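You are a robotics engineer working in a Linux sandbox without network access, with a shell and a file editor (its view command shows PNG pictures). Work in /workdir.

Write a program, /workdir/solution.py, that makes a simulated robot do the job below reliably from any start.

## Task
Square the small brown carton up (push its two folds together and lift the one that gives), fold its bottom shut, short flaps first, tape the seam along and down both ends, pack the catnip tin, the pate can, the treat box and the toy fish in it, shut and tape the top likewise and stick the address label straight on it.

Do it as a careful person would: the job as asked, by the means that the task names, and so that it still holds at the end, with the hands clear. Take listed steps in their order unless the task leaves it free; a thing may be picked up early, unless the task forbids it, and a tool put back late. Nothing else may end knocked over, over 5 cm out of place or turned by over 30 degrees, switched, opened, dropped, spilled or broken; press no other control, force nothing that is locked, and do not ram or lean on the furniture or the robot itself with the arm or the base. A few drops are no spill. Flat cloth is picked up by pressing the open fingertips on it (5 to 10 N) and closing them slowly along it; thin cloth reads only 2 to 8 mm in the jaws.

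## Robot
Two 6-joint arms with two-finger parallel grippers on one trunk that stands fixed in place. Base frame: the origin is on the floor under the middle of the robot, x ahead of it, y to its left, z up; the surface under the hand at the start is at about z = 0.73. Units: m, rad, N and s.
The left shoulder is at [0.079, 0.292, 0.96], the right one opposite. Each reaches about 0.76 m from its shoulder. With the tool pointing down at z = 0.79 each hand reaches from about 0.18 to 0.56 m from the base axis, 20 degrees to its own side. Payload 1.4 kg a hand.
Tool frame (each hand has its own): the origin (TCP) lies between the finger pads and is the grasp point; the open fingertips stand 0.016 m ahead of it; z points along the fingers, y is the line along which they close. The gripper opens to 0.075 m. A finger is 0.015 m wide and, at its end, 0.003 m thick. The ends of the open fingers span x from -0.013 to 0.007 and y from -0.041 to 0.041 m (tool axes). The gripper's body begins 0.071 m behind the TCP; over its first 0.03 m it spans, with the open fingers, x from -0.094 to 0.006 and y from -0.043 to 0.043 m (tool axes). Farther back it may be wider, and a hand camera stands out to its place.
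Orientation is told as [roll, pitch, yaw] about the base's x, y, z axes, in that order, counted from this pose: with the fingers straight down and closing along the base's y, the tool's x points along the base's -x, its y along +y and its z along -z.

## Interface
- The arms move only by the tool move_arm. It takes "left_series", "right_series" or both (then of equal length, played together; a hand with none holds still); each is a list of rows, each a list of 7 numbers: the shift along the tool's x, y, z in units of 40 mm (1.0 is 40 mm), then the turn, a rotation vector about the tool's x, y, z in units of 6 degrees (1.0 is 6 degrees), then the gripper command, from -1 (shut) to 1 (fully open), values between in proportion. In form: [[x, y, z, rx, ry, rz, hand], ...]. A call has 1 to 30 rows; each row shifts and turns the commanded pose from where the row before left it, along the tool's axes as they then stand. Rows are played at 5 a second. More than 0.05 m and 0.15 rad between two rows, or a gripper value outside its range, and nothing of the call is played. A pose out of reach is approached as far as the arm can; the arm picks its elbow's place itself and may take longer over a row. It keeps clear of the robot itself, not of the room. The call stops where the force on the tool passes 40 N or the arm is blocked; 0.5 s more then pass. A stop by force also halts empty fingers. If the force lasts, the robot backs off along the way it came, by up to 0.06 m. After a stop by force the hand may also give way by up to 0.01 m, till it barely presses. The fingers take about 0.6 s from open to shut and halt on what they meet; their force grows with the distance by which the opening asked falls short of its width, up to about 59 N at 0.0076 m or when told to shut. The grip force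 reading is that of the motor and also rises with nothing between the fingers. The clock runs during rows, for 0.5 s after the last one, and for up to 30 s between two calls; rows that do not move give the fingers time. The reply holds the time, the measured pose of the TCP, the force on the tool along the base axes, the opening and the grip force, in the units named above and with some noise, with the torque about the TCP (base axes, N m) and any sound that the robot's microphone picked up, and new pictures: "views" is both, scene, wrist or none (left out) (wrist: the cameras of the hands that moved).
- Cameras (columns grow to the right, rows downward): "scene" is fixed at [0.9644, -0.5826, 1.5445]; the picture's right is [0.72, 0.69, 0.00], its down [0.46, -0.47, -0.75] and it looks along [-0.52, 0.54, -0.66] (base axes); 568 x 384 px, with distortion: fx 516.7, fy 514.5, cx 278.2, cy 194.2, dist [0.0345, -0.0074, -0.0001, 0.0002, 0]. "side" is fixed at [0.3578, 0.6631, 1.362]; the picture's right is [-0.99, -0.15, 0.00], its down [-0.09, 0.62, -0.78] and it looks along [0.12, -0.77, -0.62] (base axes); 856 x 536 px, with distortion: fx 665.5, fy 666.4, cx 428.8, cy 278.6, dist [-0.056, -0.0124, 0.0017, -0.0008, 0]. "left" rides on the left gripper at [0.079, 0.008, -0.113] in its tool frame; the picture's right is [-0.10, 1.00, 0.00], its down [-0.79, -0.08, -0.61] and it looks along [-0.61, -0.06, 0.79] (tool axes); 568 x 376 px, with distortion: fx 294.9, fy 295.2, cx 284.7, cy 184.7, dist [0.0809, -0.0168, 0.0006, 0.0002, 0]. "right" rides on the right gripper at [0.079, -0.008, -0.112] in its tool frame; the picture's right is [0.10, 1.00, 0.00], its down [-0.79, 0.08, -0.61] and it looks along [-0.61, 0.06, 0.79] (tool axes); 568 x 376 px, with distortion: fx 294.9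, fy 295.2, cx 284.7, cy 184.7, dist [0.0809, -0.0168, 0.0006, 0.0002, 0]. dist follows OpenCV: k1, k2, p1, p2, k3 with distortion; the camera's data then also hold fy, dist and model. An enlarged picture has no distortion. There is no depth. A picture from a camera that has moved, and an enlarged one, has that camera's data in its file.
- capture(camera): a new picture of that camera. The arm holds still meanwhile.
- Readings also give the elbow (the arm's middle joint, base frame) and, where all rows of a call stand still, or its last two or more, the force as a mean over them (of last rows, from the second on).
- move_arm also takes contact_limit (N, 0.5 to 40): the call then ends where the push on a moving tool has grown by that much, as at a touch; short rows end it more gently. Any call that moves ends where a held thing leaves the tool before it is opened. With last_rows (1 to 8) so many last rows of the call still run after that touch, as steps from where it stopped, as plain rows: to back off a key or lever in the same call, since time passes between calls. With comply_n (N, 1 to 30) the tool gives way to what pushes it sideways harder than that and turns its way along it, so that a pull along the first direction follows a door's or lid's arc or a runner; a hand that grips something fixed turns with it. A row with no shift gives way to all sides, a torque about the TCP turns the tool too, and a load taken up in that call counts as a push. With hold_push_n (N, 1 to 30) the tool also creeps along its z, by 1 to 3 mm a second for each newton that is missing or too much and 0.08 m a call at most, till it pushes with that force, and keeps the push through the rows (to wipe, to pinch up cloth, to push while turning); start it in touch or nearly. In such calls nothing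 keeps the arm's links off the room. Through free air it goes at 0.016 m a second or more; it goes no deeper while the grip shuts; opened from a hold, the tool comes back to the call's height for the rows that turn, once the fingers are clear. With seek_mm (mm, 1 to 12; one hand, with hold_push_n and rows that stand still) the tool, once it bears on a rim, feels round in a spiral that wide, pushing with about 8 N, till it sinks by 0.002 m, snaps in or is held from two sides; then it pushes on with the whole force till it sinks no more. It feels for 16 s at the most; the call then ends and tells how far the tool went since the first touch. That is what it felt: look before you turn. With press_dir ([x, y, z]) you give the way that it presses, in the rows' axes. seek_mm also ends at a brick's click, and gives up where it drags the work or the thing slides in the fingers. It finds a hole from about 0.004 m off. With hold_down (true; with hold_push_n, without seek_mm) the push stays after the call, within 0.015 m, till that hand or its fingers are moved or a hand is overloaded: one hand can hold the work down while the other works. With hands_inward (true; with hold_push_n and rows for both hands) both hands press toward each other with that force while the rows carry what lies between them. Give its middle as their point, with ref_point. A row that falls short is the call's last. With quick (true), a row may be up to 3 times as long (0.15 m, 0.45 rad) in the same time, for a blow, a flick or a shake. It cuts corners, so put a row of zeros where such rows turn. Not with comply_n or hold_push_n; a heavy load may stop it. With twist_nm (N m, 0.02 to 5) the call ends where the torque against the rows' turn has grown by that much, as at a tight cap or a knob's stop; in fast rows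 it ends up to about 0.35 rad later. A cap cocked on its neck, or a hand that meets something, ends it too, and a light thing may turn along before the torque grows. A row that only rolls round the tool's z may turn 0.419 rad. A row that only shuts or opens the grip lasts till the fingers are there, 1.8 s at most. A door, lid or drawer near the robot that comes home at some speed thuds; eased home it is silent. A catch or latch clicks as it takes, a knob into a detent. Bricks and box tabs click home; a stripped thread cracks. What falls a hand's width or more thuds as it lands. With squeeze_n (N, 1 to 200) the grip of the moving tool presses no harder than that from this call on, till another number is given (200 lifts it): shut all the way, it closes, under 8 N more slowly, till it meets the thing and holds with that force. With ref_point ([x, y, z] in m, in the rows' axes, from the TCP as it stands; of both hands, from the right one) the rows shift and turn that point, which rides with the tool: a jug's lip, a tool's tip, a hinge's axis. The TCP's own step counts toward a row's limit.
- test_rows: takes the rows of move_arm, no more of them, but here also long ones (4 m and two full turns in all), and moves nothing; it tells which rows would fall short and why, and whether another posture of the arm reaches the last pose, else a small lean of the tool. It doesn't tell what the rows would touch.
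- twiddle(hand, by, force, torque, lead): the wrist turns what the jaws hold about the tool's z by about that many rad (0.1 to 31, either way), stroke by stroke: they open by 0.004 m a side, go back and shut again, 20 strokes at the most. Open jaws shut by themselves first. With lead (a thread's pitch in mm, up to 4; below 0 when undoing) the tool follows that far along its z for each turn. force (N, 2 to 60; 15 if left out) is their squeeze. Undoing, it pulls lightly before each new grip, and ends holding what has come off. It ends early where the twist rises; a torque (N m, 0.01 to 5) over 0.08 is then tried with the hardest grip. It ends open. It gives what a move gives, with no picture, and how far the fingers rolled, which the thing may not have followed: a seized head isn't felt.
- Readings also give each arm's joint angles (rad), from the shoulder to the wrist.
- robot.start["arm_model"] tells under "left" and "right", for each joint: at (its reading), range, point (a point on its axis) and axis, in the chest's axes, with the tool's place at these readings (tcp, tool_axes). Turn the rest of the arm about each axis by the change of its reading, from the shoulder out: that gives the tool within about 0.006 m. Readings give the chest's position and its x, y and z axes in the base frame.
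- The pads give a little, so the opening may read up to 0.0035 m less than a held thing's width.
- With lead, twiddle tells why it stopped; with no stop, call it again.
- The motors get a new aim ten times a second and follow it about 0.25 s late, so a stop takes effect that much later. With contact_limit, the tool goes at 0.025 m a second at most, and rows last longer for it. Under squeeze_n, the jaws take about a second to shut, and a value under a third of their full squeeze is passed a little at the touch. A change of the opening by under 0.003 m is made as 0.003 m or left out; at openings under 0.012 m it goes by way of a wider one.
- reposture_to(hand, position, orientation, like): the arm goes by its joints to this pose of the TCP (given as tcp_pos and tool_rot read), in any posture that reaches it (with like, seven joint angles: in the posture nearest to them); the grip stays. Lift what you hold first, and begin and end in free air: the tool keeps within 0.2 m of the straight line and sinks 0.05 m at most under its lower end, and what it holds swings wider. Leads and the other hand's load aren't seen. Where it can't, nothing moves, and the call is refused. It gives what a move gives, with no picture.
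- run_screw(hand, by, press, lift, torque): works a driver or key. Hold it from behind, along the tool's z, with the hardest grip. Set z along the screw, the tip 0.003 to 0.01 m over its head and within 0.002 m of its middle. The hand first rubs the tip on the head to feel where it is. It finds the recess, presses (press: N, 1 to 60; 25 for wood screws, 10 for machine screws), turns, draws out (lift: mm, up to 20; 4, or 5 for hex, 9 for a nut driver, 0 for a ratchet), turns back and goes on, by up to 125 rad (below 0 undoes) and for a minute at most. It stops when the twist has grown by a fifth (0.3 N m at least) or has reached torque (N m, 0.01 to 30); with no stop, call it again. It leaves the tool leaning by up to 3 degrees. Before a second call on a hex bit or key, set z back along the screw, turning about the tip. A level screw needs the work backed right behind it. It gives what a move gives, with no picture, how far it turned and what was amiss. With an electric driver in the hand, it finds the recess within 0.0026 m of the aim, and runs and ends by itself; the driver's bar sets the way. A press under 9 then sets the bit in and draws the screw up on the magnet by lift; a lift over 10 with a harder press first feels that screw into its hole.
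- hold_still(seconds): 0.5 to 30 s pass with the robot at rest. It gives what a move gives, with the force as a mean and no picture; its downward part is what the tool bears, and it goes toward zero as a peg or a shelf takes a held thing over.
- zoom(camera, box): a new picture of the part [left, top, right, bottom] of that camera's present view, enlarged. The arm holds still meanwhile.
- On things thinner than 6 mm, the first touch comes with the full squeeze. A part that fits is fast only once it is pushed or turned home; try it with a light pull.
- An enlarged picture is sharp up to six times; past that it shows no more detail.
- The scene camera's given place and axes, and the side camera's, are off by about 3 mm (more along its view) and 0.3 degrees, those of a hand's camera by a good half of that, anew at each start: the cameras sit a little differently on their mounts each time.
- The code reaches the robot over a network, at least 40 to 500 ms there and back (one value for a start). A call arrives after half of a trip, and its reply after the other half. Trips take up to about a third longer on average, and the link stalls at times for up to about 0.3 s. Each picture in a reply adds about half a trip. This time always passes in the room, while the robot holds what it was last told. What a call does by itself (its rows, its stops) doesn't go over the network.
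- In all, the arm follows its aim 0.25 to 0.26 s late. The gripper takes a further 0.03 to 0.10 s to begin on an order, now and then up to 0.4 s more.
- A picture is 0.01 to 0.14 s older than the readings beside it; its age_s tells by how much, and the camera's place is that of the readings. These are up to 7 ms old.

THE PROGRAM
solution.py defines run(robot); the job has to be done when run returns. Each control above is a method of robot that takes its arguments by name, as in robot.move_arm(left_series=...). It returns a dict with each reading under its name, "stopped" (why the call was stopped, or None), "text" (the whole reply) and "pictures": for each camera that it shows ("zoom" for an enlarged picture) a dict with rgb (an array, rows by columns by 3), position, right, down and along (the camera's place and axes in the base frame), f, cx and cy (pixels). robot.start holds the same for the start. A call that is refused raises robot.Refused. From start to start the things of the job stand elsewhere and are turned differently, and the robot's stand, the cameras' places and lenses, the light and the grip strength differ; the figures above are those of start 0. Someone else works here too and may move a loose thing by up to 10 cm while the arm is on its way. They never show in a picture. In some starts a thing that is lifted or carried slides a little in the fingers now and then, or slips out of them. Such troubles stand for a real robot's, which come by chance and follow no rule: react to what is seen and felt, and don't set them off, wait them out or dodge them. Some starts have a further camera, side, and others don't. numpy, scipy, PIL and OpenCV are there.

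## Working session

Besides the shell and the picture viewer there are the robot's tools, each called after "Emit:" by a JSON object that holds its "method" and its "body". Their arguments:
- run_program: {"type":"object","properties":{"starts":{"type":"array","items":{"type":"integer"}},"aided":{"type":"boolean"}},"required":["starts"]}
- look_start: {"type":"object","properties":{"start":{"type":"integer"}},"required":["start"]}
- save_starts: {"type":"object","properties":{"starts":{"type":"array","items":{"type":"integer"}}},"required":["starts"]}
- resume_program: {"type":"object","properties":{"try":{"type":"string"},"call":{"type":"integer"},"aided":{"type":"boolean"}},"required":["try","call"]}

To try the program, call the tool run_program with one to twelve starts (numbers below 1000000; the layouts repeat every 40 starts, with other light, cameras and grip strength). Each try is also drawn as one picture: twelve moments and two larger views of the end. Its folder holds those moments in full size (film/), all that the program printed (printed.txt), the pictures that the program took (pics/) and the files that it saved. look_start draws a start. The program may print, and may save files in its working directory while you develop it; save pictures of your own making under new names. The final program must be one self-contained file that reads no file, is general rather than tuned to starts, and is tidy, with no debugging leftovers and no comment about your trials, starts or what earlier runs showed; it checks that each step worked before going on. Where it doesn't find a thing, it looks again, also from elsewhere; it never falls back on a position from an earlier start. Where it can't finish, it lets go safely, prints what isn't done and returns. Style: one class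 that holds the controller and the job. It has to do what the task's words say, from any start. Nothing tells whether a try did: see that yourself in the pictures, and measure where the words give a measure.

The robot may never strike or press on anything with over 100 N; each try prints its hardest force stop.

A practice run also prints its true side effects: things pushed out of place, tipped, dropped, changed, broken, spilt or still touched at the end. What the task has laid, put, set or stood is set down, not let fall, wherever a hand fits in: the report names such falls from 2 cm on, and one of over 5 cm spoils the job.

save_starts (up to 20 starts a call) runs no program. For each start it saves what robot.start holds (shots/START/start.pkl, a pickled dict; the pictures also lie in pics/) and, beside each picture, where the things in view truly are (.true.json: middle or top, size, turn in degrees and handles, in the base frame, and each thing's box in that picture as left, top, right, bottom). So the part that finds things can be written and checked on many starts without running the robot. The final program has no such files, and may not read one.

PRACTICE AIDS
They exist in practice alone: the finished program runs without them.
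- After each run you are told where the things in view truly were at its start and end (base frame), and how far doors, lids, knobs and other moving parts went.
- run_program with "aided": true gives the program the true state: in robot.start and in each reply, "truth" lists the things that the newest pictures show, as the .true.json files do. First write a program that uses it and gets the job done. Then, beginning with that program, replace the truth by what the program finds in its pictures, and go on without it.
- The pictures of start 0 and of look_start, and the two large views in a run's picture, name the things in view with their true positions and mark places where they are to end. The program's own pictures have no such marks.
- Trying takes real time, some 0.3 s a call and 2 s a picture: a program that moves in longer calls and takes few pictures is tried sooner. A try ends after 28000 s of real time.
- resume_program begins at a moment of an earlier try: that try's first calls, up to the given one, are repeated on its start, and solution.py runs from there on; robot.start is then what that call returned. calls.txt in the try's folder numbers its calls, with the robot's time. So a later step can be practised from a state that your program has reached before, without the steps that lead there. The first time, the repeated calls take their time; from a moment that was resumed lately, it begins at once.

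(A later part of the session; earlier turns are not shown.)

```bash
cd /workdir && cat src/70_goods.py src/85_label.py src/90_job.py dev/f1.py dev/devlib.py
```

```text
    # ------------------------------------------------------------ carrying things

    def remember(self, name, T):
        self.things[name] = T
        self.solids[name] = (carton_panels(T, self.shear, self.flaps) if name == CARTON
                             else [(T @ pose(middle), vec(*half)) for middle, half in PARTS[name]])

    @contextlib.contextmanager
    def as_if_holding(self, hand, name, grasp):
        real, self.carried = self.carried, {**self.carried, hand: (name, grasp)}
        try:
            yield
        finally:
            self.carried = real

    def check_hold(self, hand):
        name, grasp = self.carried[hand]
        if self.jaws(hand) < GRIPPED[name] / 2:
            T = self.here(hand) @ inverse(grasp)
            del self.carried[hand]
            self.remember(name, level(*T[:2, 3], self.things[name][2, 3], yaw_of(T)))
            self.mislaid.append(name)
            raise Trouble(f"the {name} is not in the hand")

    def pick_up(self, hand, name, grasp):
        """Take a thing, after a last look at it from close by."""
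        expected = self.things[name]
        self.park(OTHER[hand])
        self.reach(hand, shifted(expected @ grasp, HOVER * Z))
        self.see(name, hand)
        distance, angle = apart(expected, self.things[name])
        require(distance < 0.015 and angle < 0.25, f"the {name} is not where it was")
        target = self.things[name] @ grasp
        self.reach(hand, shifted(target, 0.035 * Z), 0.003)
        self.move(0.06, **{hand: target})
        self.settle(hand, tries=2)
        self.grip(200 if name == GUN else SOFT_SQUEEZE, **{hand: 0.0})
        self.carried[hand] = name, grasp
        del self.solids[name]
        self.move(0.06, **{hand: shifted(target, 0.03 * Z)})
        self.check_hold(hand)

    def put_down(self, hand, T):
        name, grasp = self.carried[hand]
        self.reach(hand, shifted(T @ grasp, 0.03 * Z))
        self.check_hold(hand)
        self.move(0.04, **{hand: shifted(T @ grasp, -0.002 * Z)})
        self.release(hand, T, 0.02)
        self.move(**{hand: shifted(T @ grasp, HOVER * Z)})

    def release(self, hand, T, play):
        name, _ = self.carried.pop(hand)
        self.remember(name, T)
        self.stay(hand)
        self.grip(**{hand: GRIPPED[name] + play})

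    # ------------------------------------------------------------ the goods

    def packing_grasp(self, name, T):
        """How easily the right hand takes a thing at T in the way that packing needs, and that grasp."""
        self.opening[RIGHT] = GRIPPED[name] + 0.022
        boxes = self.boxes(name)
        grasps = [grasp_on(name, yaw, STOWAGE[name][3]) for yaw in grasp_yaws(name)]
        ease, (grasp,) = self.best(lambda least, G: self.ease(RIGHT, hovering(T @ G), boxes, least=least), grasps, enough=0.7)
        return ease, grasp

    def is_aside(self, name):
        T = self.things[name]
        return T[1, 3] < min(-0.29, self.side - 0.73) and self.packing_grasp(name, T)[0] > 0.35

    def set_aside(self, name):
        """Take one of the goods to a free place on the right, or else nearer to the right arm."""
        T, boxes = self.things[name], self.boxes(name)
        self.opening = dict.fromkeys(HANDS, GRIPPED[name] + 0.022)

        def rate(least, hand, askew, lean, tilt, yaw):
            quality = 1 - 0.4 * (hand == LEFT) - 0.4 * abs(askew) - 0.8 * abs(lean) - 0.15 * abs(tilt)
            poses = hovering(T @ grasp_on(name, yaw + askew, tilt, lean))
            return quality * min(1, self.ease(hand, poses, boxes, least=0.45 * max(least, 0)) / 0.45)

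        ease, (hand, askew, lean, tilt, yaw) = self.best(
            rate, (RIGHT, LEFT), (0,) if name in ROUND else (0, 0.35, -0.35), (0, 0.2, -0.2, 0.35, -0.35)[:5 if name == FISH else 3],
            (0, -0.2, 0.2, -0.4, -0.55, -0.7, -0.8, -0.88), grasp_yaws(name), enough=0.88)
        self.note("pick", name, hand, round(ease, 2), [askew, lean, tilt, yaw])  #dev
        if ease < 0.1:
            return self.rake(name)
        grasp, aligned = grasp_on(name, yaw + askew, tilt, lean), grasp_on(name, yaw, tilt)
        edge = min(-0.31, self.side - 0.75)
        spots = sorted(itertools.product(np.arange(self.front + 0.05, 0.65, 0.03), np.arange(-0.7, 0.3, 0.03)),
                       key=lambda spot: np.hypot(spot[0] - 0.34, spot[1] + 0.45) + 2 * max(0, spot[1] - edge))
        others = self.boxes("table", name)

        def rate_place(least, spot, turn):
            place = level(*spot, MAT, yaw_of(T) + turn)
            room = min(ball_gaps(placed(place, outline(*SIZE[name][:2], 0.005)), others).min() / 0.04 - 0.4,
                       1 if spot[1] < edge else 0.2)
            room = room if room <= least else min(room, self.ease(hand, hovering(place @ aligned), boxes, least=least))
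            return room if room <= max(least, 0.3) else min(room, max(self.packing_grasp(name, place)[0], 0.3))

        room, (spot, turn) = self.best(rate_place, spots, (0, -0.5, 0.5, -1, 1, -1.5, 1.5), enough=0.55)
        self.note("pick", "spot", round(room, 2), vec(*spot), turn)  #dev
        require(room > 0, f"there is no free place for the {name}")
        self.pick_up(hand, name, grasp)
        self.carried[hand] = name, aligned
        self.put_down(hand, level(*spot, MAT, yaw_of(T) + turn))

    def rake(self, name):
        """Draw a thing that cannot be gripped nearer, with the fingertips over its far edge."""
        T = self.things[name]
        hand = LEFT if T[1, 3] > 0 else RIGHT
        self.opening[hand] = 0.0
        outward = np.arctan2(T[1, 3] - 0.3 * SIGN[hand], T[0, 3] - 0.06)
        top = apply(T, vec(-0.018 * (name == BOX) * np.sign(T[:3, 0] @ heading(outward)), 0, SIZE[name][2] - 0.008))

        def plan(beyond, tilt, roll):
            on = level(*top, outward) @ tool(beyond * X, X * np.sin(tilt) - Z * np.cos(tilt), Y) @ level(0, 0, 0, roll)
            return [shifted(on, 0.03 * Z), on, shifted(on, -0.1 * heading(outward))]

        above, on, drawn = plan(*self.pick(hand, plan, (0.045, 0.035, 0.028, 0.02, 0.01, 0), (0.6, 0.8, 0.9, 1.0, 1.1),
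                                           (0, 0.75, -0.75), but=(name,), enough=0.15))
        self.park(OTHER[hand])
        self.reach(hand, above)
        self.push[hand] = -3 * Z, TIP * Z
        self.move(0.04, **{hand: on})
        self.move(0.04, **{hand: drawn})
        self.push.clear()
        self.move(**{hand: shifted(drawn, HOVER * Z)})
        self.remember(name, shifted(T, -0.08 * heading(outward)))
        self.see(name, hand)

    def clear_mat(self):
        for name in sorted(SIZE, key=lambda name: np.linalg.norm(self.things[name][:2, 3] - (0.06, -0.3))):
            self.achieve(lambda: self.is_aside(name), lambda: self.set_aside(name), tries=6, park=False)

    def way_out(self, T, slide):
        """Poses of the right hand that lead up out of the carton from T, each nudged to where it has most room."""
        boxes, scale = self.boxes("table"), vec(1, 1, 0, 8, 8, 8)

        def nudged(T, x):
            return pose(T[:3, 3] + (x * scale)[:3], rot((x * scale)[3:]) @ T[:3, :3])

        def misfit(x, T):
            q = self.posture(RIGHT, nudged(T, x))
            room = np.r_[ball_gaps(self.balls(RIGHT, q), boxes).min(0), joint_margins(q) / 8]
            return np.r_[np.maximum(1 - room / EASY_GAP, 0) ** 2, 20 * x]

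        way = [T, shifted(T, 0.003 * Z - slide), shifted(T, 0.02 * Z - slide)]
        while way[-1][2, 3] < MAT + 0.235:
            T = shifted(way[-1], 0.02 * Z)
            way.append(nudged(T, least_squares(misfit, np.zeros(6), args=(T,), x_scale=0.005, max_nfev=12).x))
        self.note("pick", "way", [round(self.ease(RIGHT, [T], self.boxes(*SIZE)), 2) for T in way])  #dev
        return way

    def packing_ease(self, K, least):
        return self.ease(RIGHT, [T for name in STOWAGE for T in hovering(K @ stowed(name)[1])], self.boxes(CARTON, *SIZE), least=least)

    def stow(self, name):
        """Set one of the goods down on its place in the carton."""
        self.bring_carton(self.packing_ease, *PACKING_PLACE)
        ease, grasp = self.packing_grasp(name, self.things[name])
        if ease < 0.1:
            return self.set_aside(name)
        self.pick_up(RIGHT, name, grasp)
        K = self.things[CARTON]
        self.see_carton()
        require(apart(K, self.things[CARTON])[0] < 0.02, "the carton is not where it was")
        place, target = (self.things[CARTON] @ T for T in stowed(name))
        way = self.way_out(target, STOWAGE[name][2] * K[:3, 0])
        self.reach(RIGHT, way[-1])
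        self.check_hold(RIGHT)
        for stretch in (way[:7:-1], way[7:3:-1], way[3::-1]):
            self.settle(RIGHT, within=0.0025, tries=2)
            self.move(0.06, right=stretch)
            self.err("stow", RIGHT)  #dev
            require(np.linalg.norm(self.lag(RIGHT)) < 0.014, "the hand does not get into the carton")
        self.snap("in", K[:3, 3] + .1 * Z, .45, ("scene",))  #dev
        self.release(RIGHT, place, 0.01)
        self.move(0.08, right=way[1:])

    def is_packed(self, name):
        return all(abs(apply(inverse(self.things[CARTON]), self.things[name][:3, 3])) < (LENGTH / 2, WIDTH / 2, 0.06))

    def spread_flaps(self):
        def spreading_ease(K, least):
            return 1.3 * min(self.straddling_plan(K, hand, pair, SPREADING, least / 1.3)[0] for hand in HANDS)

        pair = SHORT if self.flaps[0, SHORT::2].max() > -0.3 else LONG
        self.bring_carton(spreading_ease, *PACKING_PLACE)
        self.spread_pair(pair)

    def pack(self):
        """Bend the flaps outward, so that the hand fits in, and set the goods down inside."""
        self.achieve(lambda: self.see_carton() and self.flaps[0].max() < -0.3, self.spread_flaps, tries=6)
        for name in STOWAGE:
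            self.achieve(lambda: self.is_packed(name), lambda: self.stow(name), tries=6)

    # ------------------------------------------------------------ the label

    def laying_plan(self, hand, skew, flip, least=-np.inf):
        """How easily a hand lays the label on a long flap; its pitch, the place, and how the other hand presses."""
        boxes, helper, styles = self.boxes(LABEL, *SIZE), OTHER[hand], {}
        places = [self.things[CARTON] @ SEAM @ level(0, side * LABEL_ASIDE, 0, yaw) for side in (-1, 1) for yaw in (0, np.pi)]
        self.opening = {h: 0.0 for h in HANDS}

        def rate(floor, pitch, index):
            floor, laid = max(least, floor), places[index] @ label_grasp(skew, pitch, flip)
            ease = self.ease(hand, hovering(shifted(laid, 0.015 * Z)), boxes, least=floor)
            if ease <= floor:
                return ease
            arms = [self.balls(hand, self.posture(hand, laid))]
            rating, styles[pitch, index] = self.best(
                lambda low, *p: self.ease(helper, dabs(places[index], LABEL_HOLDS[::2], *p)[::3], boxes, arms, max(floor, low)),
                (0.3, 0.5, 0.7, 0.9), np.arange(0, 6.2, 0.3), (0, 0.8, -0.8, 1.6, -1.6), enough=0.7)
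            return min(ease, rating)

        ease, (pitch, index) = self.best(rate, (0.45, 0.6), range(4), enough=0.55)
        return ease, pitch, inverse(self.things[CARTON]) @ places[index], styles.get((pitch, index))

    def take_label(self):
        """Pinch the end of the label that overhangs the feeder, and lift it off."""
        label, boxes = self.things[LABEL], self.boxes(LABEL)

        def plan(pitch, skew, flip):
            T = self.things[LABEL] @ label_grasp(skew, pitch, flip)
            return [shifted(T, -0.04 * heading(yaw_of(label) + skew)), T, shifted(T, 0.09 * Z)]

        def rate(least, pitch, skew, flip, hand):
            self.opening[hand] = 0.035
            ease = self.ease(hand, plan(pitch, skew, flip), boxes, least=least)
            return ease if ease <= least else min(ease, self.laying_plan(hand, skew, flip, least)[0])

        ease, (*picks, hand) = self.best(rate, (0.15, 0.3, 0.45, 0.6), (0, 0.3, -0.3, 0.6, -0.6, 0.9, -0.9), (1, -1),
                                         (RIGHT, LEFT), enough=0.5)
        self.note("pick", "label", round(ease, 2), picks, hand)  #dev
        require(ease > 0, "no arm can take the label")
        self.label_hold = hand, *picks[1:], *self.laying_plan(hand, *picks[1:])[1:]
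        self.opening[hand] = 0.035
        self.reach(hand, plan(*picks)[0])
        self.see(FEEDER, hand)
        distance, angle = apart(label, self.things[LABEL])
        require(distance < 0.012 and angle < 0.2, "the label is not where it was")
        before, on, above = plan(*picks)
        self.reach(hand, before, 0.003)
        self.move(0.05, **{hand: on})
        self.settle(hand, tries=2)
        self.grip(**{hand: 0.0})
        self.carried[hand] = LABEL, label_grasp(picks[1], 0, picks[2])
        del self.solids[LABEL]
        self.move(0.05, **{hand: above})

    def lay_label(self):
        """Lay the label down from its far end, and hold it there while the finger is drawn from under it."""
        if not self.carried:
            self.take_label()
        self.see_carton()
        hand, skew, flip, pitch, place, style = self.label_hold
        helper, place = OTHER[hand], self.things[CARTON] @ place
        laid = place @ label_grasp(skew, pitch, flip)
        arc = [shifted(laid, 0.1 * place[:3, :3] @ vec(1 - np.cos(slope), 0, np.sin(slope))) for slope in np.linspace(pitch + 0.15, 0, 5)]
        self.note("pick", "lay", pitch, place[:3, 3], style)  #dev
        self.reach(hand, shifted(arc[0], 0.03 * Z), 0.0015)
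        self.snap("hang", place[:3, 3], .3)  #dev
        self.move(0.04, **{hand: arc})
        self.snap("laid", place[:3, 3], .3); self.err("laid", hand)  #dev
        holding = dabs(place, LABEL_HOLDS, *style)
        self.reach(helper, shifted(holding[0], 0.03 * Z))
        self.move(0.05, **{helper: holding[:-1]})
        self.snap("held", place[:3, 3], .3); self.err("held", *HANDS)  #dev
        del self.carried[hand]
        self.opening[hand] = 0.014
        self.move(0.015, **{hand: [shifted(laid, 0.005 * Z), shifted(laid, 0.003 * Z - 0.035 * place[:3, 0])]})
        self.snap("out", place[:3, 3], .3); self.err("out", hand)  #dev
        self.move(**{hand: shifted(laid, 0.06 * Z - 0.08 * place[:3, 0])})
        self.move(0.06, **{helper: holding[-1]})
        self.things[LABEL] = place

    def smooth_label(self):
        """Press all of the label on."""
        place, boxes = self.things[LABEL], self.boxes(CARTON, LABEL, *SIZE)
        spots = list(itertools.product((-0.043, -0.015, 0.015, 0.043), (-0.022, 0.022)))
        self.opening = {h: 0.0 for h in HANDS}
        ease, (*style, hand) = self.best(lambda least, *p: self.ease(p[-1], dabs(place, spots, *p[:-1])[::3], boxes, least=least),
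                                         (0.3, 0.5, 0.7), np.arange(0, 6.2, 0.4), (0,), HANDS, enough=0.7)
        require(ease > 0, "no arm can press the label on")
        way = dabs(place, spots, *style)
        self.reach(hand, shifted(way[0], 0.02 * Z))
< truncated lines 288-302 >
...in self.push or CARTON in self.solids
                   and ball_gaps(self.balls(h), stacked(self.solids[CARTON])).min() < 0.004]
        self.push.clear()
        if working:
            self.opening.update({h: max(self.opening[h], 0.03) for h in working})
            self.move(0.08, **{h: [self.here(h)] * 3 + [shifted(self.here(h) @ pose(-0.045 * Z), 0.02 * Z)] for h in working})
        for hand in sorted(HANDS, key=lambda h: h in self.carried):
            if hand in self.carried and self.carried[hand][0] != LABEL:
                self.put_down(hand, self.things[self.carried[hand][0]])
            if park:
                self.park(hand)
        while self.mislaid:
            name = self.mislaid.pop()
            self.find(name, self.things[name][:3, 3])

    def achieve(self, done, act, tries=4, park=True):
        """Act until a check shows that a step is done."""
        complaint = "repeated tries had no effect"
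        for _ in range(tries):
            if done():
                return
            for action in (act, lambda: self.back_off(park)):
                try:
                    action()
                except (Trouble, self.robot.Refused) as trouble:
                    complaint = str(trouble)
                    self.troubled(complaint)  #dev
        require(done(), complaint)
STEPS='survey clear_mat square_up stand_up fold_short_flaps turn_gun fold_long_flaps tape_end turn_over pack fold_short_flaps fold_long_flaps tape_end gun_back stick_label'.split()
Dev.gun_back=lambda s:(s.lay_gun(s.gun_home),s.park(LEFT))
def experiment(s):
    import time; t0=time.time()
    s.watch=(); s.step=getattr(s,'step',0)
    while s.step<min(len(STEPS),LAST):
        n=STEPS[s.step]
        if n=='turn_over': s.end='top'; s.carton_seen=not MOCK
        if MOCK: print(n)
        getattr(s,n)(); s.step+=1; s.mark('%d'%s.step); s.note('DONE',n,'real %.0f cpu %.0f'%(time.time()-t0,time.process_time()))
    s.watch=('address label','','red tape gun'); s.snap('done',s.things[CARTON][:3,3],.4)
LAST=99


import pickle, base64, zlib, traceback
np.set_printoptions(precision=3, suppress=True, linewidth=220)
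import os; MOCK=os.getcwd().startswith('/tmp/mock')
PATIENCE=3
DATA=[]; QUIET=False
class Tap:
    """Counts calls, logs them, keeps the newest truth."""
    def __init__(s, robot): s.r=robot; s.start=robot.start; s.Refused=robot.Refused; s.n=0; s.truth={}; s.log=[]; s.owner=None; s.t=0; s.shots=dict.fromkeys(HANDS,0); s.cartons={}
    def __getattr__(s, name):
        def f(**k):
            r=getattr(s.r,name)(**k); s.n+=1; s.t=r.get('time',s.t)
            if r.get('pictures'):
                for t in r.get('truth') or []: s.truth[t['name']]=dict(t,call=s.n)
                for h in HANDS: s.shots[h]+=h in r['pictures']
                C={t['name'].replace('small brown carton','').strip():t for t in r.get('truth') or []}
                if sum(k.endswith(('flap','wall')) for k in C)>=4: s.cartons,s.carton_call=C,s.n
            o=s.owner
            if 'time' in r: s.log.append(dict(n=s.n,r={a:b for a,b in r.items() if a not in('pictures','truth')},cmd=dict(o.command),goal=dict(o.goal),drift=dict(o.drift),moved=[h for h in HANDS if h+'_series' in k]))
            odd=[l for l in r.get('text','').split('\n') if not l.startswith(('time','stops so far','left_','right_','chest','left joints allow','right joints allow','heard: rip')) and 'of its own' not in l and l.strip()]
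            if odd and name!='capture': o.note('TEXT',' | '.join(odd)[:400])
            return r
        return f
class Dev(Packer):
    def __init__(s, robot):
        s.out=open('notes.txt','w'); tap=Tap(robot); tap.owner=s
        if STATE:
            s.__dict__.update(pickle.loads(zlib.decompress(base64.b64decode(STATE)))); s.robot=tap; tap.n=s.calls; s.reply=s.reply if MOCK else robot.start
        else: Packer.__init__(s,tap)
    def note(s,*a):
        a=[[round(float(y),2) if isinstance(y,float) else y for y in x] if isinstance(x,(list,tuple)) else x for x in a]
        print('[%d %.0fs]'%(s.robot.n,s.robot.t),*[round(float(x),4) if isinstance(x,float) else x for x in a],file=s.out,flush=True)
        if MOCK and a and isinstance(a[0],str) and a[0] in('near','RANGE','pick','travel','TROUBLE'): print(' ',s.robot.n,*a)
    def mark(s,name):
        s.reply=s.robot.hold_still(seconds=0.5); s.calls=s.robot.n
        d={k:v for k,v in s.__dict__.items() if k not in('robot','out')}; d['pictures']=[]; d['lens']={h:{k:v for k,v in p.items() if k not in('rgb','layers')} for h,p in s.lens.items()}
        pickle.dump(d,open('ck_%s.pkl'%name,'wb'))
    def w(s,*p): return vec(*p)+s.off
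    def record(s,kind,arg,pics):
        meta=[dict({k:v for k,v in p.items() if k not in('rgb','layers')},hidden=cv2.imencode('.png',p['hidden'].astype(np.uint8))[1]) for p in pics]
        for p in pics: cv2.imwrite('w_%s_%d.jpg'%p['id'],p['rgb'][:,:,::-1],[cv2.IMWRITE_JPEG_QUALITY,96,cv2.IMWRITE_JPEG_SAMPLING_FACTOR,cv2.IMWRITE_JPEG_SAMPLING_FACTOR_444])
        DATA.append(dict(kind=kind,arg=arg,pics=meta,n=s.robot.n,state=pickle.loads(pickle.dumps({k:getattr(s,k,None) for k in('things','shear','flaps','carried','front','side','end','step','mount')})),here={h:s.here(h) for h in HANDS}))
    def snap(s,name,at=None,size=0.5,cams=('scene','side')):
        cams=[c for c in (cams if len(cams)>1 else ('side','scene')) if c in s.robot.start['pictures']][:len(cams)]
        for c in cams:
            if at is None: p=s.robot.capture(camera=c)['pictures'][c]
            else:
                if not hasattr(s,'fixed'): s.fixed={}
                if c not in s.fixed:
                    p=s.robot.capture(camera=c)['pictures'][c]; s.fixed[c]=dict(p,pose=stated_pose(p),rgb=None,shape=p['rgb'].shape)
                p=s.fixed[c]; u,v=project(p,vec(*at)); H,W=p['shape'][:2]; r=min(W/2,p['f']*size/2/np.linalg.norm(p['pose'][:3,3]-at))
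                u=np.clip(u,r,W-r); v=np.clip(v,r*H/W,H-r*H/W)
                p=s.robot.zoom(camera=c,box=[int(u-r),int(v-r*H/W),int(u+r),int(v+r*H/W)])['pictures']['zoom']
            cv2.imwrite('s%04d_%s_%s.jpg'%(s.robot.n,name,c),p['rgb'][:,:,::-1])
        s.tell(name,len(cams))
    def tell(s,name,back=2):
        T={k:t for k,t in s.robot.truth.items() if t['call']>s.robot.n-back}; o=[]
        for k,t in sorted(T.items()):
            k=k.replace('small brown carton','').strip()
            if 'now' in t: o.append('%s=%.0f'%(''.join(x[0] for x in k.split()[:2]),t['now']))
            elif k in getattr(s,'watch',('','red tape gun')) or k not in('','red tape gun','inside','catnip tin','pate can','treat box','toy fish','address label','label feeder'): o.append('%s%s y%s t%s'%(k,t.get('centre'),t.get('yaw'),t.get('tilt')))
        s.note('SNAP',name,' '.join(o))
    def jaws(s,h): return .05 if MOCK else Packer.jaws(s,h)
    def here(s,h): return s.aim(h) if MOCK else Packer.here(s,h)
    def troubled(s,c):
        s.note('TROUBLE',c,' < '.join(x.split()[-1] for x in re.findall(r'line \d+, in \w+',traceback.format_exc())[::-1])); s.snap('trouble',(.45,.05,.85),.8,('scene',))
        s.troubles=getattr(s,'troubles',0)+('not where it was' not in c and 'not in the hand' not in c)
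        if s.troubles>=PATIENCE: raise KeyError('too much trouble')
    def send(s,tracks,*a,**o):
        W={}
        for h in tracks:
            q=min(tracks[h],key=joint_margin)
            if joint_margin(q)<0: s.note('RANGE',h,q.round(2))
        if MOCK and hasattr(s,'solids'):
            for i in range(len(next(iter(tracks.values())))):
                A={h:s.balls(h,tracks[h][i] if h in tracks else None) for h in HANDS}
                W['arms']=min(W.get('arms',1),gap_between(*A.values()))
                for h in tracks:
                    for k,b in s.solids.items():
                        if k!='carton': W[h+' '+k]=min(W.get(h+' '+k,1),ball_gaps(A[h][12:HAND_BALLS] if k=='table' or k in GRIPPED or s.label_hold else A[h],stacked(b)).min())
            W={k:round(v*1000) for k,v in W.items() if v<.001}
            if W: s.note('near',W)
        Packer.send(s,tracks,*a,**o)
    def keep(s,name,p): pickle.dump(p,open('p_%s.pkl'%name,'wb')); return p
    def err(s,name,*hands):
        for h in hands:
            A,B=s.here(h),s.aim(h); s.note(name,h,'tip',apply(A,TIP*Z),'err mm',((apply(A,TIP*Z)-apply(B,TIP*Z))*1000).round(1),'deg',np.degrees(rotvec(A[:3,:3]@B[:3,:3].T)).round(1),'F',s.reply[h+'_contact_force'],'open',s.reply[h+'_opening'])
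def run(robot):
    s=Truthful(robot)
    try: experiment(s)
    except Exception:
        s.note('FAIL',' < '.join(re.findall(r'line \d+, in \w+',traceback.format_exc())[::-1]),traceback.format_exc().strip().split('\n')[-1]); s.err('end',*HANDS); s.snap('end',(.45,.05,.85),.8)
        if MOCK: print(traceback.format_exc()[-900:])
    s.note('END'); pickle.dump(s.robot.log,open('log.pkl','wb')); pickle.dump(DATA,open('data.pkl','wb'))
def truths(s,since,key=None):
    get=lambda:{k.replace('small brown carton','').strip():t for k,t in s.robot.truth.items() if t['call']>since}
    if (key not in get()) if key else sum(k.endswith(('flap','wall')) for k in get())<4: s.robot.capture(camera='scene')
    return get()
def carton_truth(s,T):
    th=[t['now'] if k!='back wall' else 180-t['now'] for k,t in T.items() if k.endswith('wall')]; th=np.radians(th[0] if th else 90); c,n,t=np.cos(th),np.sin(th),.00175
    W=dict(front=vec(0,0,0),left=vec(.105-.075*c+t*n,.075*n+t*(1+c),0),right=vec(-.105-.075*c-t*n,.075*n+t*(1-c),0),back=vec(-.15*c,.15*n+2*t,0)); m=sum(W.values())/4; P=[];Q=[]
    for k,e in T.items():
        a=(k or 'front wall').split()
        if a[-1]=='wall': P.append(W[a[0]]-m); Q.append(e['centre'])
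        if a[-1]=='flap': P.append(W[a[0]]-m+Z*(1 if a[1]=='top' else -1)*(.0507 if a[0] in('front','back') else .047)); Q.append(e['pivot'])
    P,Q=np.array(P),np.array(Q); R=Rotation.align_vectors(Q-Q.mean(0),P-P.mean(0))[0].as_matrix()
    K=pose(s.w(*(Q.mean(0)-R@P.mean(0))),R); A={k.replace('small brown carton ',''):t for k,t in s.robot.truth.items()}
    F=np.radians([[A.get('%s %s flap'%(a,e),{}).get('now',0) for a in ('front','left','back','right')] for e in ('top','bottom')])
    if s.end=='bottom': K,F=K@pose(R=rot(np.pi*Y)),F[::-1,[0,3,2,1]]
    else: th=np.pi-th; F[1]=np.pi/2
    old=s.things.get(CARTON,pose(R=np.stack([-Y,Z,-X],1)))
    if (K[2,1]<0 if th<.3 else np.trace(K[:3,:2].T@old[:3,:2])<0): K,F=K@level(0,0,0,np.pi),np.roll(F,2,axis=1)
    return K,th,F
def thing_truth(s,name,t):
    yaw=np.radians(t['yaw'])
    if name==GUN: return level(*s.w(*t['handles'][0]),yaw)
    if name==FEEDER: return level(*s.w(*t['centre']),yaw+np.pi/2)@inverse(ON_FEEDER)
    old=yaw_of(s.things[name]) if name in s.things else 0
    return level(*s.w(*t['centre'][:2],t['foot_top_z'][0]),old if name in ROUND else yaw if name==FISH else old+wrap(yaw+np.pi/2-old,np.pi))
KEY={GUN:'red tape gun',FEEDER:LABEL}
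class Truthful(Dev):
    """perception drives; in aided runs it is compared with the truth and overruled where it is far off"""
    def attempt(s,f,*a):
        n=s.robot.n
        if MOCK: return None
        if 'truth' not in s.robot.start: return f(s,*a) and None
        try: f(s,*a)
        except Trouble as e: s.note('BAD',str(e))
        return n
    def check(s,name,n):
        if n is None: return
        k=KEY.get(name,name); T=truths(s,n,k)
        if k not in T: return s.note('no truth',name)
        G=thing_truth(s,name,T[k]); P=s.things.get(name,np.eye(4)); d,a=apart(G,P); bad=d>.006 or a>.1
        for r in DATA:
            if r['n']>n: r.setdefault('truth',{}).setdefault(name,G)
        if bad or d>.003 or a>.04: s.note('BAD' if bad else 'off',name,((P-G)[:3,3]*1000).round(),round(np.degrees(a),1),'tilt',T[k]['tilt'])
        if bad:
            s.remember(name,G)
            if name==FEEDER: s.remember(LABEL,G@ON_FEEDER)
    def check_carton(s,n):
        if n is None: return
        if not MOCK and s.robot.carton_call<getattr(s,'touched',0): return s.note('no truth')
        K,th,F=carton_truth(s,truths(s,n) if MOCK else s.robot.cartons); P=s.things.get(CARTON,np.eye(4)); d,a=apart(K,P); e=max(d/.006,a/.05,abs(th-s.shear)/.09,abs(F-s.flaps)[0].max()/.14*(K[2,2]>.5))
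        for r in DATA:
            if r['n']>n: r.setdefault('truth',{}).setdefault(CARTON,(K,th,F))
        if e>.5: s.note('BAD' if e>1 else 'off','carton',K[:3,3],'yaw %.0f up %.2f shear %.0f'%(np.degrees(yaw_of(K)),K[2,2],np.degrees(th)),np.degrees(F).round().astype(int).ravel())
        if e>1: s.shear,s.flaps=th,F; s.remember(CARTON,K)
        s.carton_seen=True
    def park(s,*hands):
        for h in hands:
            if not MOCK and 'truth' in s.robot.start and CARTON in s.things and np.linalg.norm(s.aim(h)[:3,3]-s.things[CARTON][:3,3])<.33 and s.step>1:
                s.touched=s.robot.n-4; s.robot.capture(camera='scene')
            Dev.park(s,h)
    def survey(s):
        s.end='bottom'; s.off=np.zeros(3)
        if MOCK:
            s.turn_joints(left=PARKED,right=PARKED*MIRROR[RIGHT]); s.opening={h:0. for h in HANDS}; s.lens={h:s.look(h) for h in HANDS}; n=0; L=s.robot.start['layout']; s.front,s.side=L['front'],L['side']; s.remember(CARD,L['card']); s.solids['table']=[(pose((s.front+.415,s.side-.725,MAT-.02)),vec(.44,.735,.02))]
        else: n=s.attempt(Dev.survey)
        if n is None: return
        if not MOCK: s.off=np.median([s.things[k][:3,3]-s.robot.truth[k]['centre'] for k in SIZE if k in s.things],0)*(1,1,0); s.note('offset',s.off,s.grid_shift)
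        for name in (FEEDER,GUN,*SIZE): s.check(name,n)
        s.gun_home=s.things[GUN]; s.check_carton(n)
    def see(s,name,hand): s.check(name,s.attempt(Dev.see,name,hand))
    def find(s,name,near):
        if s.gun_home is None: return Dev.find(s,name,near)
        s.check(name,s.attempt(Dev.find,name,near))
    def see_carton(s):
        if not s.carton_seen:
            if MOCK: s.park(*[h for h in HANDS if h not in s.carried])
            s.check_carton(s.attempt(Dev.see_carton))
        s.carton_seen=True; return True
    def see_gun_in_hand(s):
        G=s.carried[LEFT][1]; n=s.attempt(Dev.see_gun_in_hand)
        if n is None: return
        t=truths(s,n,'red tape gun')['red tape gun']; a,b=apply(G@inverse(s.here(LEFT)),[s.w(*t['handles'][0]),s.w(*t['centre'])]); ang=-np.arctan2((b-a)[2],(b-a)[0])
        M=pose(a*[1,0,1],rot(ang*Y)); P=G@inverse(s.carried[LEFT][1]); DATA[-1]['truth']=pose(a,rot(ang*Y))
        s.note('grip true',round(np.degrees(ang),1),(a*1000).round(),'seen',np.degrees(rotvec(P[:3,:3])[1]).round(1),(P[:3,3]*1000).round())
        if np.linalg.norm(apply(M,ROLLER)-apply(P,ROLLER))>.006: s.carried[LEFT]=GUN,inverse(M)@G
    def see_tape(s):
        return MOCK or Dev.see_tape(s) or 'truth' in s.robot.start and s.robot.truth['small brown carton front %s flap'%s.end]['now']>85 and not s.note('BAD tape')
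    def see_label(s):
        if MOCK: s.see_carton(); return s.things[LABEL][2,3]>.82
        return Dev.see_label(s)
```

```bash
cd /workdir && sed -n 1,330p src/75_carton.py
```

```text
    # ------------------------------------------------------------ places for the carton

    def spots(self, near):
        spots = itertools.product(np.arange(max(0.28, self.front + 0.07), 0.55, 0.02), np.arange(-0.14, 0.29, 0.02))
        return sorted(spots, key=lambda spot: np.linalg.norm(np.subtract(spot, near)))

    def room_gauge(self, begin, shear):
        """A function that rates the room round the carton at the end of a way from `begin`; -1 if the way is not free."""
        edges = np.pad(probes(carton_looks(np.eye(4), shear, self.flaps), 0.03)[0], ((0, 0), (0, 1)))
        others = self.boxes("table", CARTON, *filter(self.is_packed, SIZE))

        def gap(K):
            return ball_gaps(placed(K, edges), others).min()

        needed = min(gap(begin), 0.012) - 0.002
        return lambda *way: gap(way[-1]) / EASY_GAP if all(gap(K) > needed for K in way[::-1]) else -1

    def next_stop(self, target, room, detours=True):
        """The end of the first straight leg of a free way that takes the carton to `target`, if there is one."""
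        def is_free(*stops):
            return all(room(blend(A, B, part)) > -1 for part in (1, 0.5, 0.25, 0.75, 0.125, 0.375, 0.625, 0.875)
                       for A, B in zip((K, *stops), stops))

        K = self.things[CARTON]
        spots = self.spots((K + target)[:2, 3] / 2) if detours else []
        turns = [[pose((*spot, K[2, 3]), T[:3, :3]) for T in (K, target)] for spot in spots]
        ways = [[], *([T] for turn in turns for T in turn), *turns]
        return next(((way + [target])[0] for way in ways if is_free(*way, target)), None)

    def bring_carton(self, rate, near, yaws):
        """See to it that the carton is at a place that `rate` likes."""
        self.see_carton()
        flat = self.shear < 0.25
        K = self.things[CARTON] if flat else self.carton_frame(heading(yaws[0]))
        room = self.room_gauge(K, self.shear)

        def at(spot, yaw):
            return pose((*spot, K[2, 3]), rot((yaw - yaw_of(K)) * Z) @ K[:3, :3])

        def rating(K, least=-np.inf):
            return room(K) if room(K) <= least else min(room(K), rate(K, least))

        def rate_place(least, detours, spot, yaw):
            worth = rating(at(spot, yaw), max(least, 0) + 0.3 * detours) - 0.3 * detours
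            return worth if worth > max(least, 0) and self.next_stop(at(spot, yaw), room, detours) is not None else -1

        top, (_, *place) = self.best(rate_place, (False, True), self.spots(near), yaws, enough=0.7)
        self.note("pick", "place", round(top, 2), _, vec(*place[0]), round(place[1], 2), "now", round(rating(K), 2))  #dev
        require(max(top, rating(K)) > 0, "there is no place for the carton where the arms can work on it")

        def is_there():
            self.see_carton()
            K = self.things[CARTON]
            distance, angle = apart(K, at(*place))
            return angle < 0.3 and K[0, 3] > self.front + 0.05 and (rating(K) > min(top, 0.8) / 2 or distance + angle / 5 < 0.012)

        def carry():
            stop = self.next_stop(at(*place), self.room_gauge(self.things[CARTON], self.shear))
            require(stop is not None, "the carton's way is blocked")
            return self.drag_flat(stop) if flat else self.shift_carton(stop)

        self.achieve(is_there, carry, tries=9)

    # ------------------------------------------------------------ squaring the carton up

    def squaring_plan(self, K, least=-np.inf):
        """How easily the folds of the carton at K are pushed together, and how far each hand is skewed for it."""
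        boxes, ease, skews = self.boxes(CARTON), 1, {}
        self.opening = dict(FOLD_OPENING)
        for hand in HANDS:
            def rate(least, skew):
                T = fold_pose(K, self.shear, hand, self.shear, skew)
                last = fold_pose(K, self.shear, hand, 1.83, skew)
                return self.ease(hand, [shifted(T, -0.015 * SIGN[hand] * K[:3, 0]), last, shifted(last, 0.02 * Z)], boxes, least=least)

            if ease > least:
                rating, (skews[hand],) = self.best(rate, SIGN[hand] * vec(0, 0.35, 0.6, -0.3), enough=0.6)
                ease = min(ease, rating)
        return ease, skews

    def squaring_ease(self, K, least):
        ease = min((K[0, 3] - 0.18 * abs(K[0, 0]) - self.front - 0.04) / EASY_GAP, self.squaring_plan(K, least)[0])
        for slid in (0, 0.04):
            squared = level(*K[:2, 3], MAT, yaw_of(K)) @ pose(slid * X) @ stance_pose(ON_LONG_WALL, 1.4, self.flaps)
            ease = ease if ease <= least else min(ease, 1.5 * self.tipping_plan(squared, 1.4, least / 1.5)[0])
        return ease

    def drag_flat(self, target):
        """Press on the flat carton and slide it as far toward `target` as the room and one hold allow."""
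        K, boxes = self.things[CARTON], self.boxes(CARTON)
        centre, turn = K[:3, 3], wrap(yaw_of(target) - yaw_of(K))
        self.opening = {h: 0.05 for h in HANDS}
        room = self.room_gauge(K, self.shear)

        def moved(by, angle, part=1):
            return pose(centre + part * by, rot(part * angle * Z)) @ pose(-centre)

        def hold(hand, spot, motion):
            outward = unit((spot - (0.06, 0.3 * SIGN[hand], 0)) * (1, 1, 0))
            poses = [tool(np.r_[spot[:2], MAT + 0.01], tilt * outward - Z, np.cross(Z, outward)) for tilt in (0, 0.25, 0.5)]
            ease, (T,) = self.best(lambda least, T: self.ease(hand, [T, motion @ T], boxes, least=least), poses, enough=0.3)
            on_table = min(spot[0], apply(motion, spot)[0]) > self.front + 0.01
            return {hand: T} if ease > 0.15 and on_table else {}

        def holds(by, angle):
            if room(*(moved(by, angle, part) @ K for part in np.arange(1, 9) / 8)) == -1:
                return {}
            for skew in (0, -0.4, 0.4):
                arm = heading(SQUARE + skew - angle / 2)
                arm *= 0.13 if abs(arm @ K[:3, 2]) < 0.7 else 0.105
                both = {**hold(LEFT, centre + arm, moved(by, angle)), **hold(RIGHT, centre - arm, moved(by, angle))}
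                if len(both) == 2 and min(gap_between(*(self.balls(h, self.posture(h, moved(by, angle, part) @ T)) for h, T in both.items()))
                                          for part in (0, 1)) > 0.005:
                    return both
            return {} if angle else hold(LEFT, centre, moved(by, 0)) or hold(RIGHT, centre, moved(by, 0))

        whole = (target - K)[:3, 3]
        steps = [(part * whole, part * turn) for part in vec(1, 0.6, 0.3) * 0.8 / max(0.8, abs(turn))]
        for by, angle in steps + [(np.r_[spot - centre[:2], 0], 0) for spot in self.spots((0.36, 0))]:
            poses = holds(by, angle)
            if poses:
                break
        self.note("pick", "drag", list(poses), centre, by, np.degrees([turn, angle]))  #dev
        require(poses, "the flat carton cannot be slid into place")
        for hand, T in poses.items():
            self.reach(hand, shifted(T, 0.03 * Z))
        self.move(0.04, **poses)
        motion = moved(by, angle)
        self.push = {h: (2 * unit((motion @ T - T)[:3, 3] - 1e-6 * Z) - 5 * Z, TIP * Z) for h, T in poses.items()}
        self.move(0.06, **{h: [moved(by, angle, part) @ T for part in (0, 0.25, 0.5, 0.75, 1)] for h, T in poses.items()})
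        self.remember(CARTON, motion @ K)

    def push_folds(self):
        """Push the two folds together, lift the one that gives, and take it well past square as card springs back."""
        if self.shear < 0.25:
            self.bring_carton(self.squaring_ease, *SQUARING_PLACE)
        K, first = self.things[CARTON] @ pose(0.007 * X), self.shear
        skews, inward = self.squaring_plan(K)[1], {h: SIGN[h] * K[:3, 0] for h in HANDS}

        def at(shear, back=0.0, up=0.0):
            return {h: shifted(fold_pose(K, first, h, shear, skews[h]), up * Z - back * inward[h]) for h in HANDS}

        def press(force, shear, down=0.0):
            slope = np.arctan2(WIDTH * np.sin(shear), LENGTH + WIDTH * np.cos(shear))
            self.push = {LEFT: (force * np.cos(slope) * inward[LEFT] - (1.5 + force / 8) * Z, TIP * Z),
                         RIGHT: (force * (np.cos(slope) * inward[RIGHT] - np.sin(slope) * Z) - down * Z, TIP * Z)}

        def check(limit):
            require(max(np.linalg.norm(self.lag(h)) for h in HANDS) < limit, "a fold has slipped off the fingertips")

        def landing(back, up):
            return {LEFT: at(first, back, max(up, 0.001))[LEFT], RIGHT: at(first, 0, up)[RIGHT]}

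        for hand, T in landing(0.018, 0.04).items():
            self.reach(hand, T)
        self.move(**landing(0.018, 0.008))
        self.settle(*HANDS)
        press(0, first, 1.5)
        low = -0.001 - 0.006 * (first > 0.1)
        self.move(0.03, **landing(0.016, low))
        self.push[LEFT] = 2 * inward[LEFT] - Z, TIP * Z
        self.move(0.02, **landing(0, low))
        for force in np.unique(np.minimum((4, 7, 12, 18), np.interp(first, *FOLD_FORCE))):
            press(force, first, 1.5 * (force < 7))
            self.stay(*HANDS, rows=2)
            if force == 7:
                self.move(0.03, right=at(first, 0, 0.015)[RIGHT])
            check(0.025 + 0.02 * (first > 0.1))
        self.shear = 1.4
        self.remember(CARTON, pose(np.r_[K[:2, 3], MAT + WIDTH / 2 + BOARD], K[:3, :3]))
        for shear, force in zip(*FOLD_FORCE):
            if shear > first + 0.05:
                press(force, shear)
                self.move(0.05, **at(shear))
                check(0.04)

        def lean(shear, force):
            self.push = {RIGHT: (force * unit(0.35 * inward[RIGHT] - Z), TIP * Z)}
            self.move(0.05, right=at(shear)[RIGHT])

        lean(1.83, 5)
        self.move(left=at(1.83, 0.04, 0.03)[LEFT])
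        self.turn_joints(left=self.goal[LEFT] + vec(0.35, -0.4, 0, 0, 0, 0))
        lean(2.1, 4)
        lean(2.32, 4)
        self.robot.hold_still(seconds=SETTING)
        for shear, force in ((2.06, 2), (1.8, 1), (1.54, 0), (1.22, 0)):
            lean(shear, force)
        self.move(right=at(1.22, 0.03, 0.03)[RIGHT])

    def square_up(self):
        self.achieve(lambda: self.see_carton() and self.shear > 1.25, self.push_folds, tries=6)

    # ------------------------------------------------------------ turning and moving the carton

    def tipping_plan(self, K, shear, least=-np.inf):
        """How easily the lying carton at K is lifted by its uppermost flap; the hand, its way, and where the carton lands."""
        panels, ahead, axis = carton_panels(K, shear, self.flaps), -K[:3, 2], np.cross(K[:3, 2], Z)
        wall, half = max(panels[:4], key=lambda panel: panel[0][2, 3])
        hinge = wall @ pose(half[2] * Z)
        foot = np.r_[(K[:3, 3] + np.max((box_corners(panels) - K[:3, 3]) @ ahead) * ahead)[:2], MAT]
        angles, room, boxes = np.linspace(0.12, SQUARE, 9), self.room_gauge(K, shear), self.boxes(CARTON)

        def motions(spot, sliding):
            slide = vec(*spot, MAT) - (K[2, 3] - MAT) * ahead - foot
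            return [pose(foot + part * slide + 0.012 * np.sin(np.pi * part) * Z, rot(angle * axis)) @ pose(-foot)
                    for angle, part in zip(angles, np.clip((angles - 0.12) / sliding, 0, 1))]

        def plan(motion, first, last, skew, flip):
            grasp = tool(vec(-0.04 * skew, 0, 0.038), skew * X - Z, flip * Y)
            way = [M @ hinge @ pose(R=rot((angle - np.clip(angle + 0.3, first, last)) * X)) @ grasp for M, angle in zip(motion, angles)]
            entry = shifted(way[0], apply(hinge, vec(-0.04 * skew, 0, 0.024)) - apply(way[0], TIP * Z))
            return [entry @ pose(-0.07 * Z), entry] + way + [way[-1] @ pose(-0.05 * Z)]

        spots = [spot for spot in self.spots((0.41, np.clip(K[1, 3], -0.03, 0.12))) if spot[0] > self.front + 0.085]
        every = (motions(spot, sliding) for sliding in (1.1, 0.5) for spot in spots)
        free = list(itertools.islice((motion for motion in every if room(*(M @ K for M in motion)) > 1.2), 0, 25, 8))
        if not free:
            return -1, None, None, None
        self.opening = {h: 0.07 for h in HANDS}
        ease, (*picks, hand) = self.best(lambda floor, *p: self.ease(p[-1], plan(*p[:-1]), boxes, least=max(least, floor)), free,
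                                         (0.6, 0.75), (1.35, 1.2), (0.45, -0.45, 0, 0.8, -0.8), (1, -1), HANDS, enough=0.5)
        return ease, hand, plan(*picks), picks[0][-1] @ K

    def tip_up(self):
        """Pinch the uppermost flap of the lying carton and lift it until the carton stands on its other end."""
        K = self.things[CARTON]
        ease, hand, way, standing = self.tipping_plan(K, self.shear)
        self.note("pick", "tip up", round(ease, 2), hand, ease > 0 and standing[:2, 3])  #dev
        require(ease > 0, "no arm can tip the carton up")
        self.reach(hand, shifted(way[0], -0.02 * Z))
        self.move(0.08, **{hand: way[1]})
        self.opening[hand] = 0.01
        self.move(0.05, **{hand: way[2]})
        self.pinch(hand)
        self.snap("pinch", K[:3, 3] + .05 * Z, .6, ("scene",))  #dev
        self.remember(CARTON, standing)
        self.move(0.08, **{hand: way[3:-3]})
        self.snap("mid", K[:3, 3] + .05 * Z, .6, ("scene",))  #dev
        self.move(0.04, **{hand: way[-3:-1]})
        self.snap("up", K[:3, 3] + .05 * Z, .6, ("scene",)); self.err("up", hand)  #dev
        self.grip(**{hand: 0.03})
        self.move(**{hand: way[-1]})

    def pinch(self, *hands):
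        self.grip(FLAP_SQUEEZE, **{h: 0.0 for h in hands})
        require(min(map(self.jaws, hands)) > 0.0012, "the flap is not between the fingers")

    def roll_over(self):
        """Clamp the upturned carton near an upper corner, lift it till it hangs and lay it on its far short wall."""
        K = self.carton_frame(X)
        ahead, across, height = K[:3, 0], np.cross(Z, K[:3, 0]), 2 * LONG_HINGE + FLAP + BOARD / 2
        foot = np.r_[(K[:3, 3] + (LENGTH / 2 + BOARD) * ahead)[:2], MAT]
        radius = (height - 0.025) * Z - (LENGTH - 0.018) * ahead
        upright = np.arctan2(-radius @ ahead, radius[2])
        stages = [(0, 0, 0.045, 0.015), (0, 0, 0, 0.01), *((upright * part, 0.6 * part, 0, 0) for part in np.arange(6) / 5),
                  (upright, 0.7, 0.008, 0), (upright, 1, 0.008, 0),
                  *((angle, 1, 0, 0) for angle in np.linspace(upright + 0.1, SQUARE, 5)),
                  (SQUARE, 1, 0, 0.012), (SQUARE, 1, 0.045, 0.015)]

        def motion(spot, angle, part, up):
            slide = vec(*spot, MAT) - height / 2 * ahead - foot
            return pose(foot + part * slide + up * Z, rot(angle * across)) @ pose(-foot)

        def plan(hand, spot, tilt, swing, lean):
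            corner = foot + radius + SIGN[hand] * (WIDTH / 2 + BOARD) * across
            return [pad_on(hand, apply(motion(spot, angle, part, up), corner + SIGN[hand] * out * across), across, tilt,
                           lean - swing * min(1, angle / upright), FULL_OPENING) for angle, part, up, out in stages]

        def rate(least, spot):
            ease = room(*(motion(spot, *stage[:3]) @ K for stage in stages[1:-1])) / 2
            self.opening = {h: FULL_OPENING for h in HANDS}
            for hand in HANDS if ease > least else ():
                rating, styles[hand, spot] = self.best(
                    lambda floor, *p: self.ease(hand, plan(hand, spot, *p), boxes, least=max(least, floor)),
                    (0.75, 0.85), (0.6, 0.3, 0), (0.5, 0.7, 0.2, 0.9), enough=0.5)
                ease = min(ease, rating)
            return ease if ease <= least else min(ease, self.tipping_plan(motion(spot, SQUARE, 1, 0) @ K, SQUARE, least)[0])

        room, boxes, styles = self.room_gauge(K, self.shear), self.boxes(CARTON), {}
        ease, (spot,) = self.best(rate, [s for s in self.spots((0.45, 0.03)) if s[0] > self.front + 0.09], enough=0.4)
        self.note("pick", "roll over", round(ease, 2), vec(*spot), [styles.get((h, spot)) for h in HANDS])  #dev
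        require(ease > 0, "there is no room to turn the carton over")
        self.opening, ways = {h: FULL_OPENING for h in HANDS}, {h: plan(h, spot, *styles[h, spot]) for h in HANDS}
        for hand in HANDS:
            self.reach(hand, ways[hand][0])
        self.move(0.08, **{h: way[1] for h, way in ways.items()})
        self.settle(*HANDS, tries=2)
        self.push = {h: (-5 * SIGN[h] * across, vec(0, SIGN[h] * FULL_OPENING / 2, TIP)) for h in HANDS}
        self.move(0.03, **{h: way[2] for h, way in ways.items()})
        self.err("clamp", *HANDS)  #dev
        self.move(0.06, **{h: way[3:8] for h, way in ways.items()})
        self.snap("hang", K[:3, 3] + .05 * Z, .7, ("scene",)); self.err("hang", *HANDS)  #dev
        require((self.lag(LEFT) - self.lag(RIGHT)) @ across < 0.02, "the carton has slipped from the hands")
        self.remember(CARTON, motion(spot, SQUARE, 1, 0) @ K)
        self.move(0.06, **{h: way[8:-2] for h, way in ways.items()})
        self.push.clear()
        self.move(0.06, **{h: way[-2:] for h, way in ways.items()})

    def stand_up(self):
        """Bring the end that is to be worked on to the top."""
        self.achieve(lambda: self.see_carton() and self.things[CARTON][2, 2] > 0.5,
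                     lambda: self.roll_over() if self.things[CARTON][2, 2] < -0.5 else self.tip_up(), tries=6)

    def turn_over(self):
        self.shear, self.flaps = np.pi - self.shear, self.flaps[::-1, [2, 1, 0, 3]]
        self.remember(CARTON, self.things[CARTON] @ pose(R=rot(np.pi * X)))
        self.stand_up()

    def carton_frame(self, toward):
        """The carton's pose, with its length counted in the direction nearer to `toward`."""
        if self.things[CARTON][:3, 0] @ toward < 0:
            self.flaps = np.roll(self.flaps, 2, axis=1)
            self.remember(CARTON, self.things[CARTON] @ level(0, 0, 0, np.pi))
        return self.things[CARTON]

    def shift_carton(self, target):
        """Lift the open carton by a long flap and take it as far toward `target` as one grip allows."""
        K = self.things[CARTON]
        packed = list(filter(self.is_packed, SIZE))

        def plan(part, skew, hand, index, flip):
            grasp = inverse(K) @ self.solids[CARTON][index][0] @ tool(0.005 * Z, skew * X - Z, flip * Y)
            way = [blend(K, target, step) @ grasp for step in np.linspace(0, part, 5)]
            return [way[0] @ pose(-0.05 * Z), way[0], *(shifted(T, 0.006 * Z) for T in way), way[-1], way[-1] @ pose(-0.05 * Z)]

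        self.opening = {h: 0.036 for h in HANDS}
        boxes = self.boxes(CARTON)
        ease, picks = self.best(lambda least, *p: self.ease(p[2], plan(*p), boxes, least=least),
```

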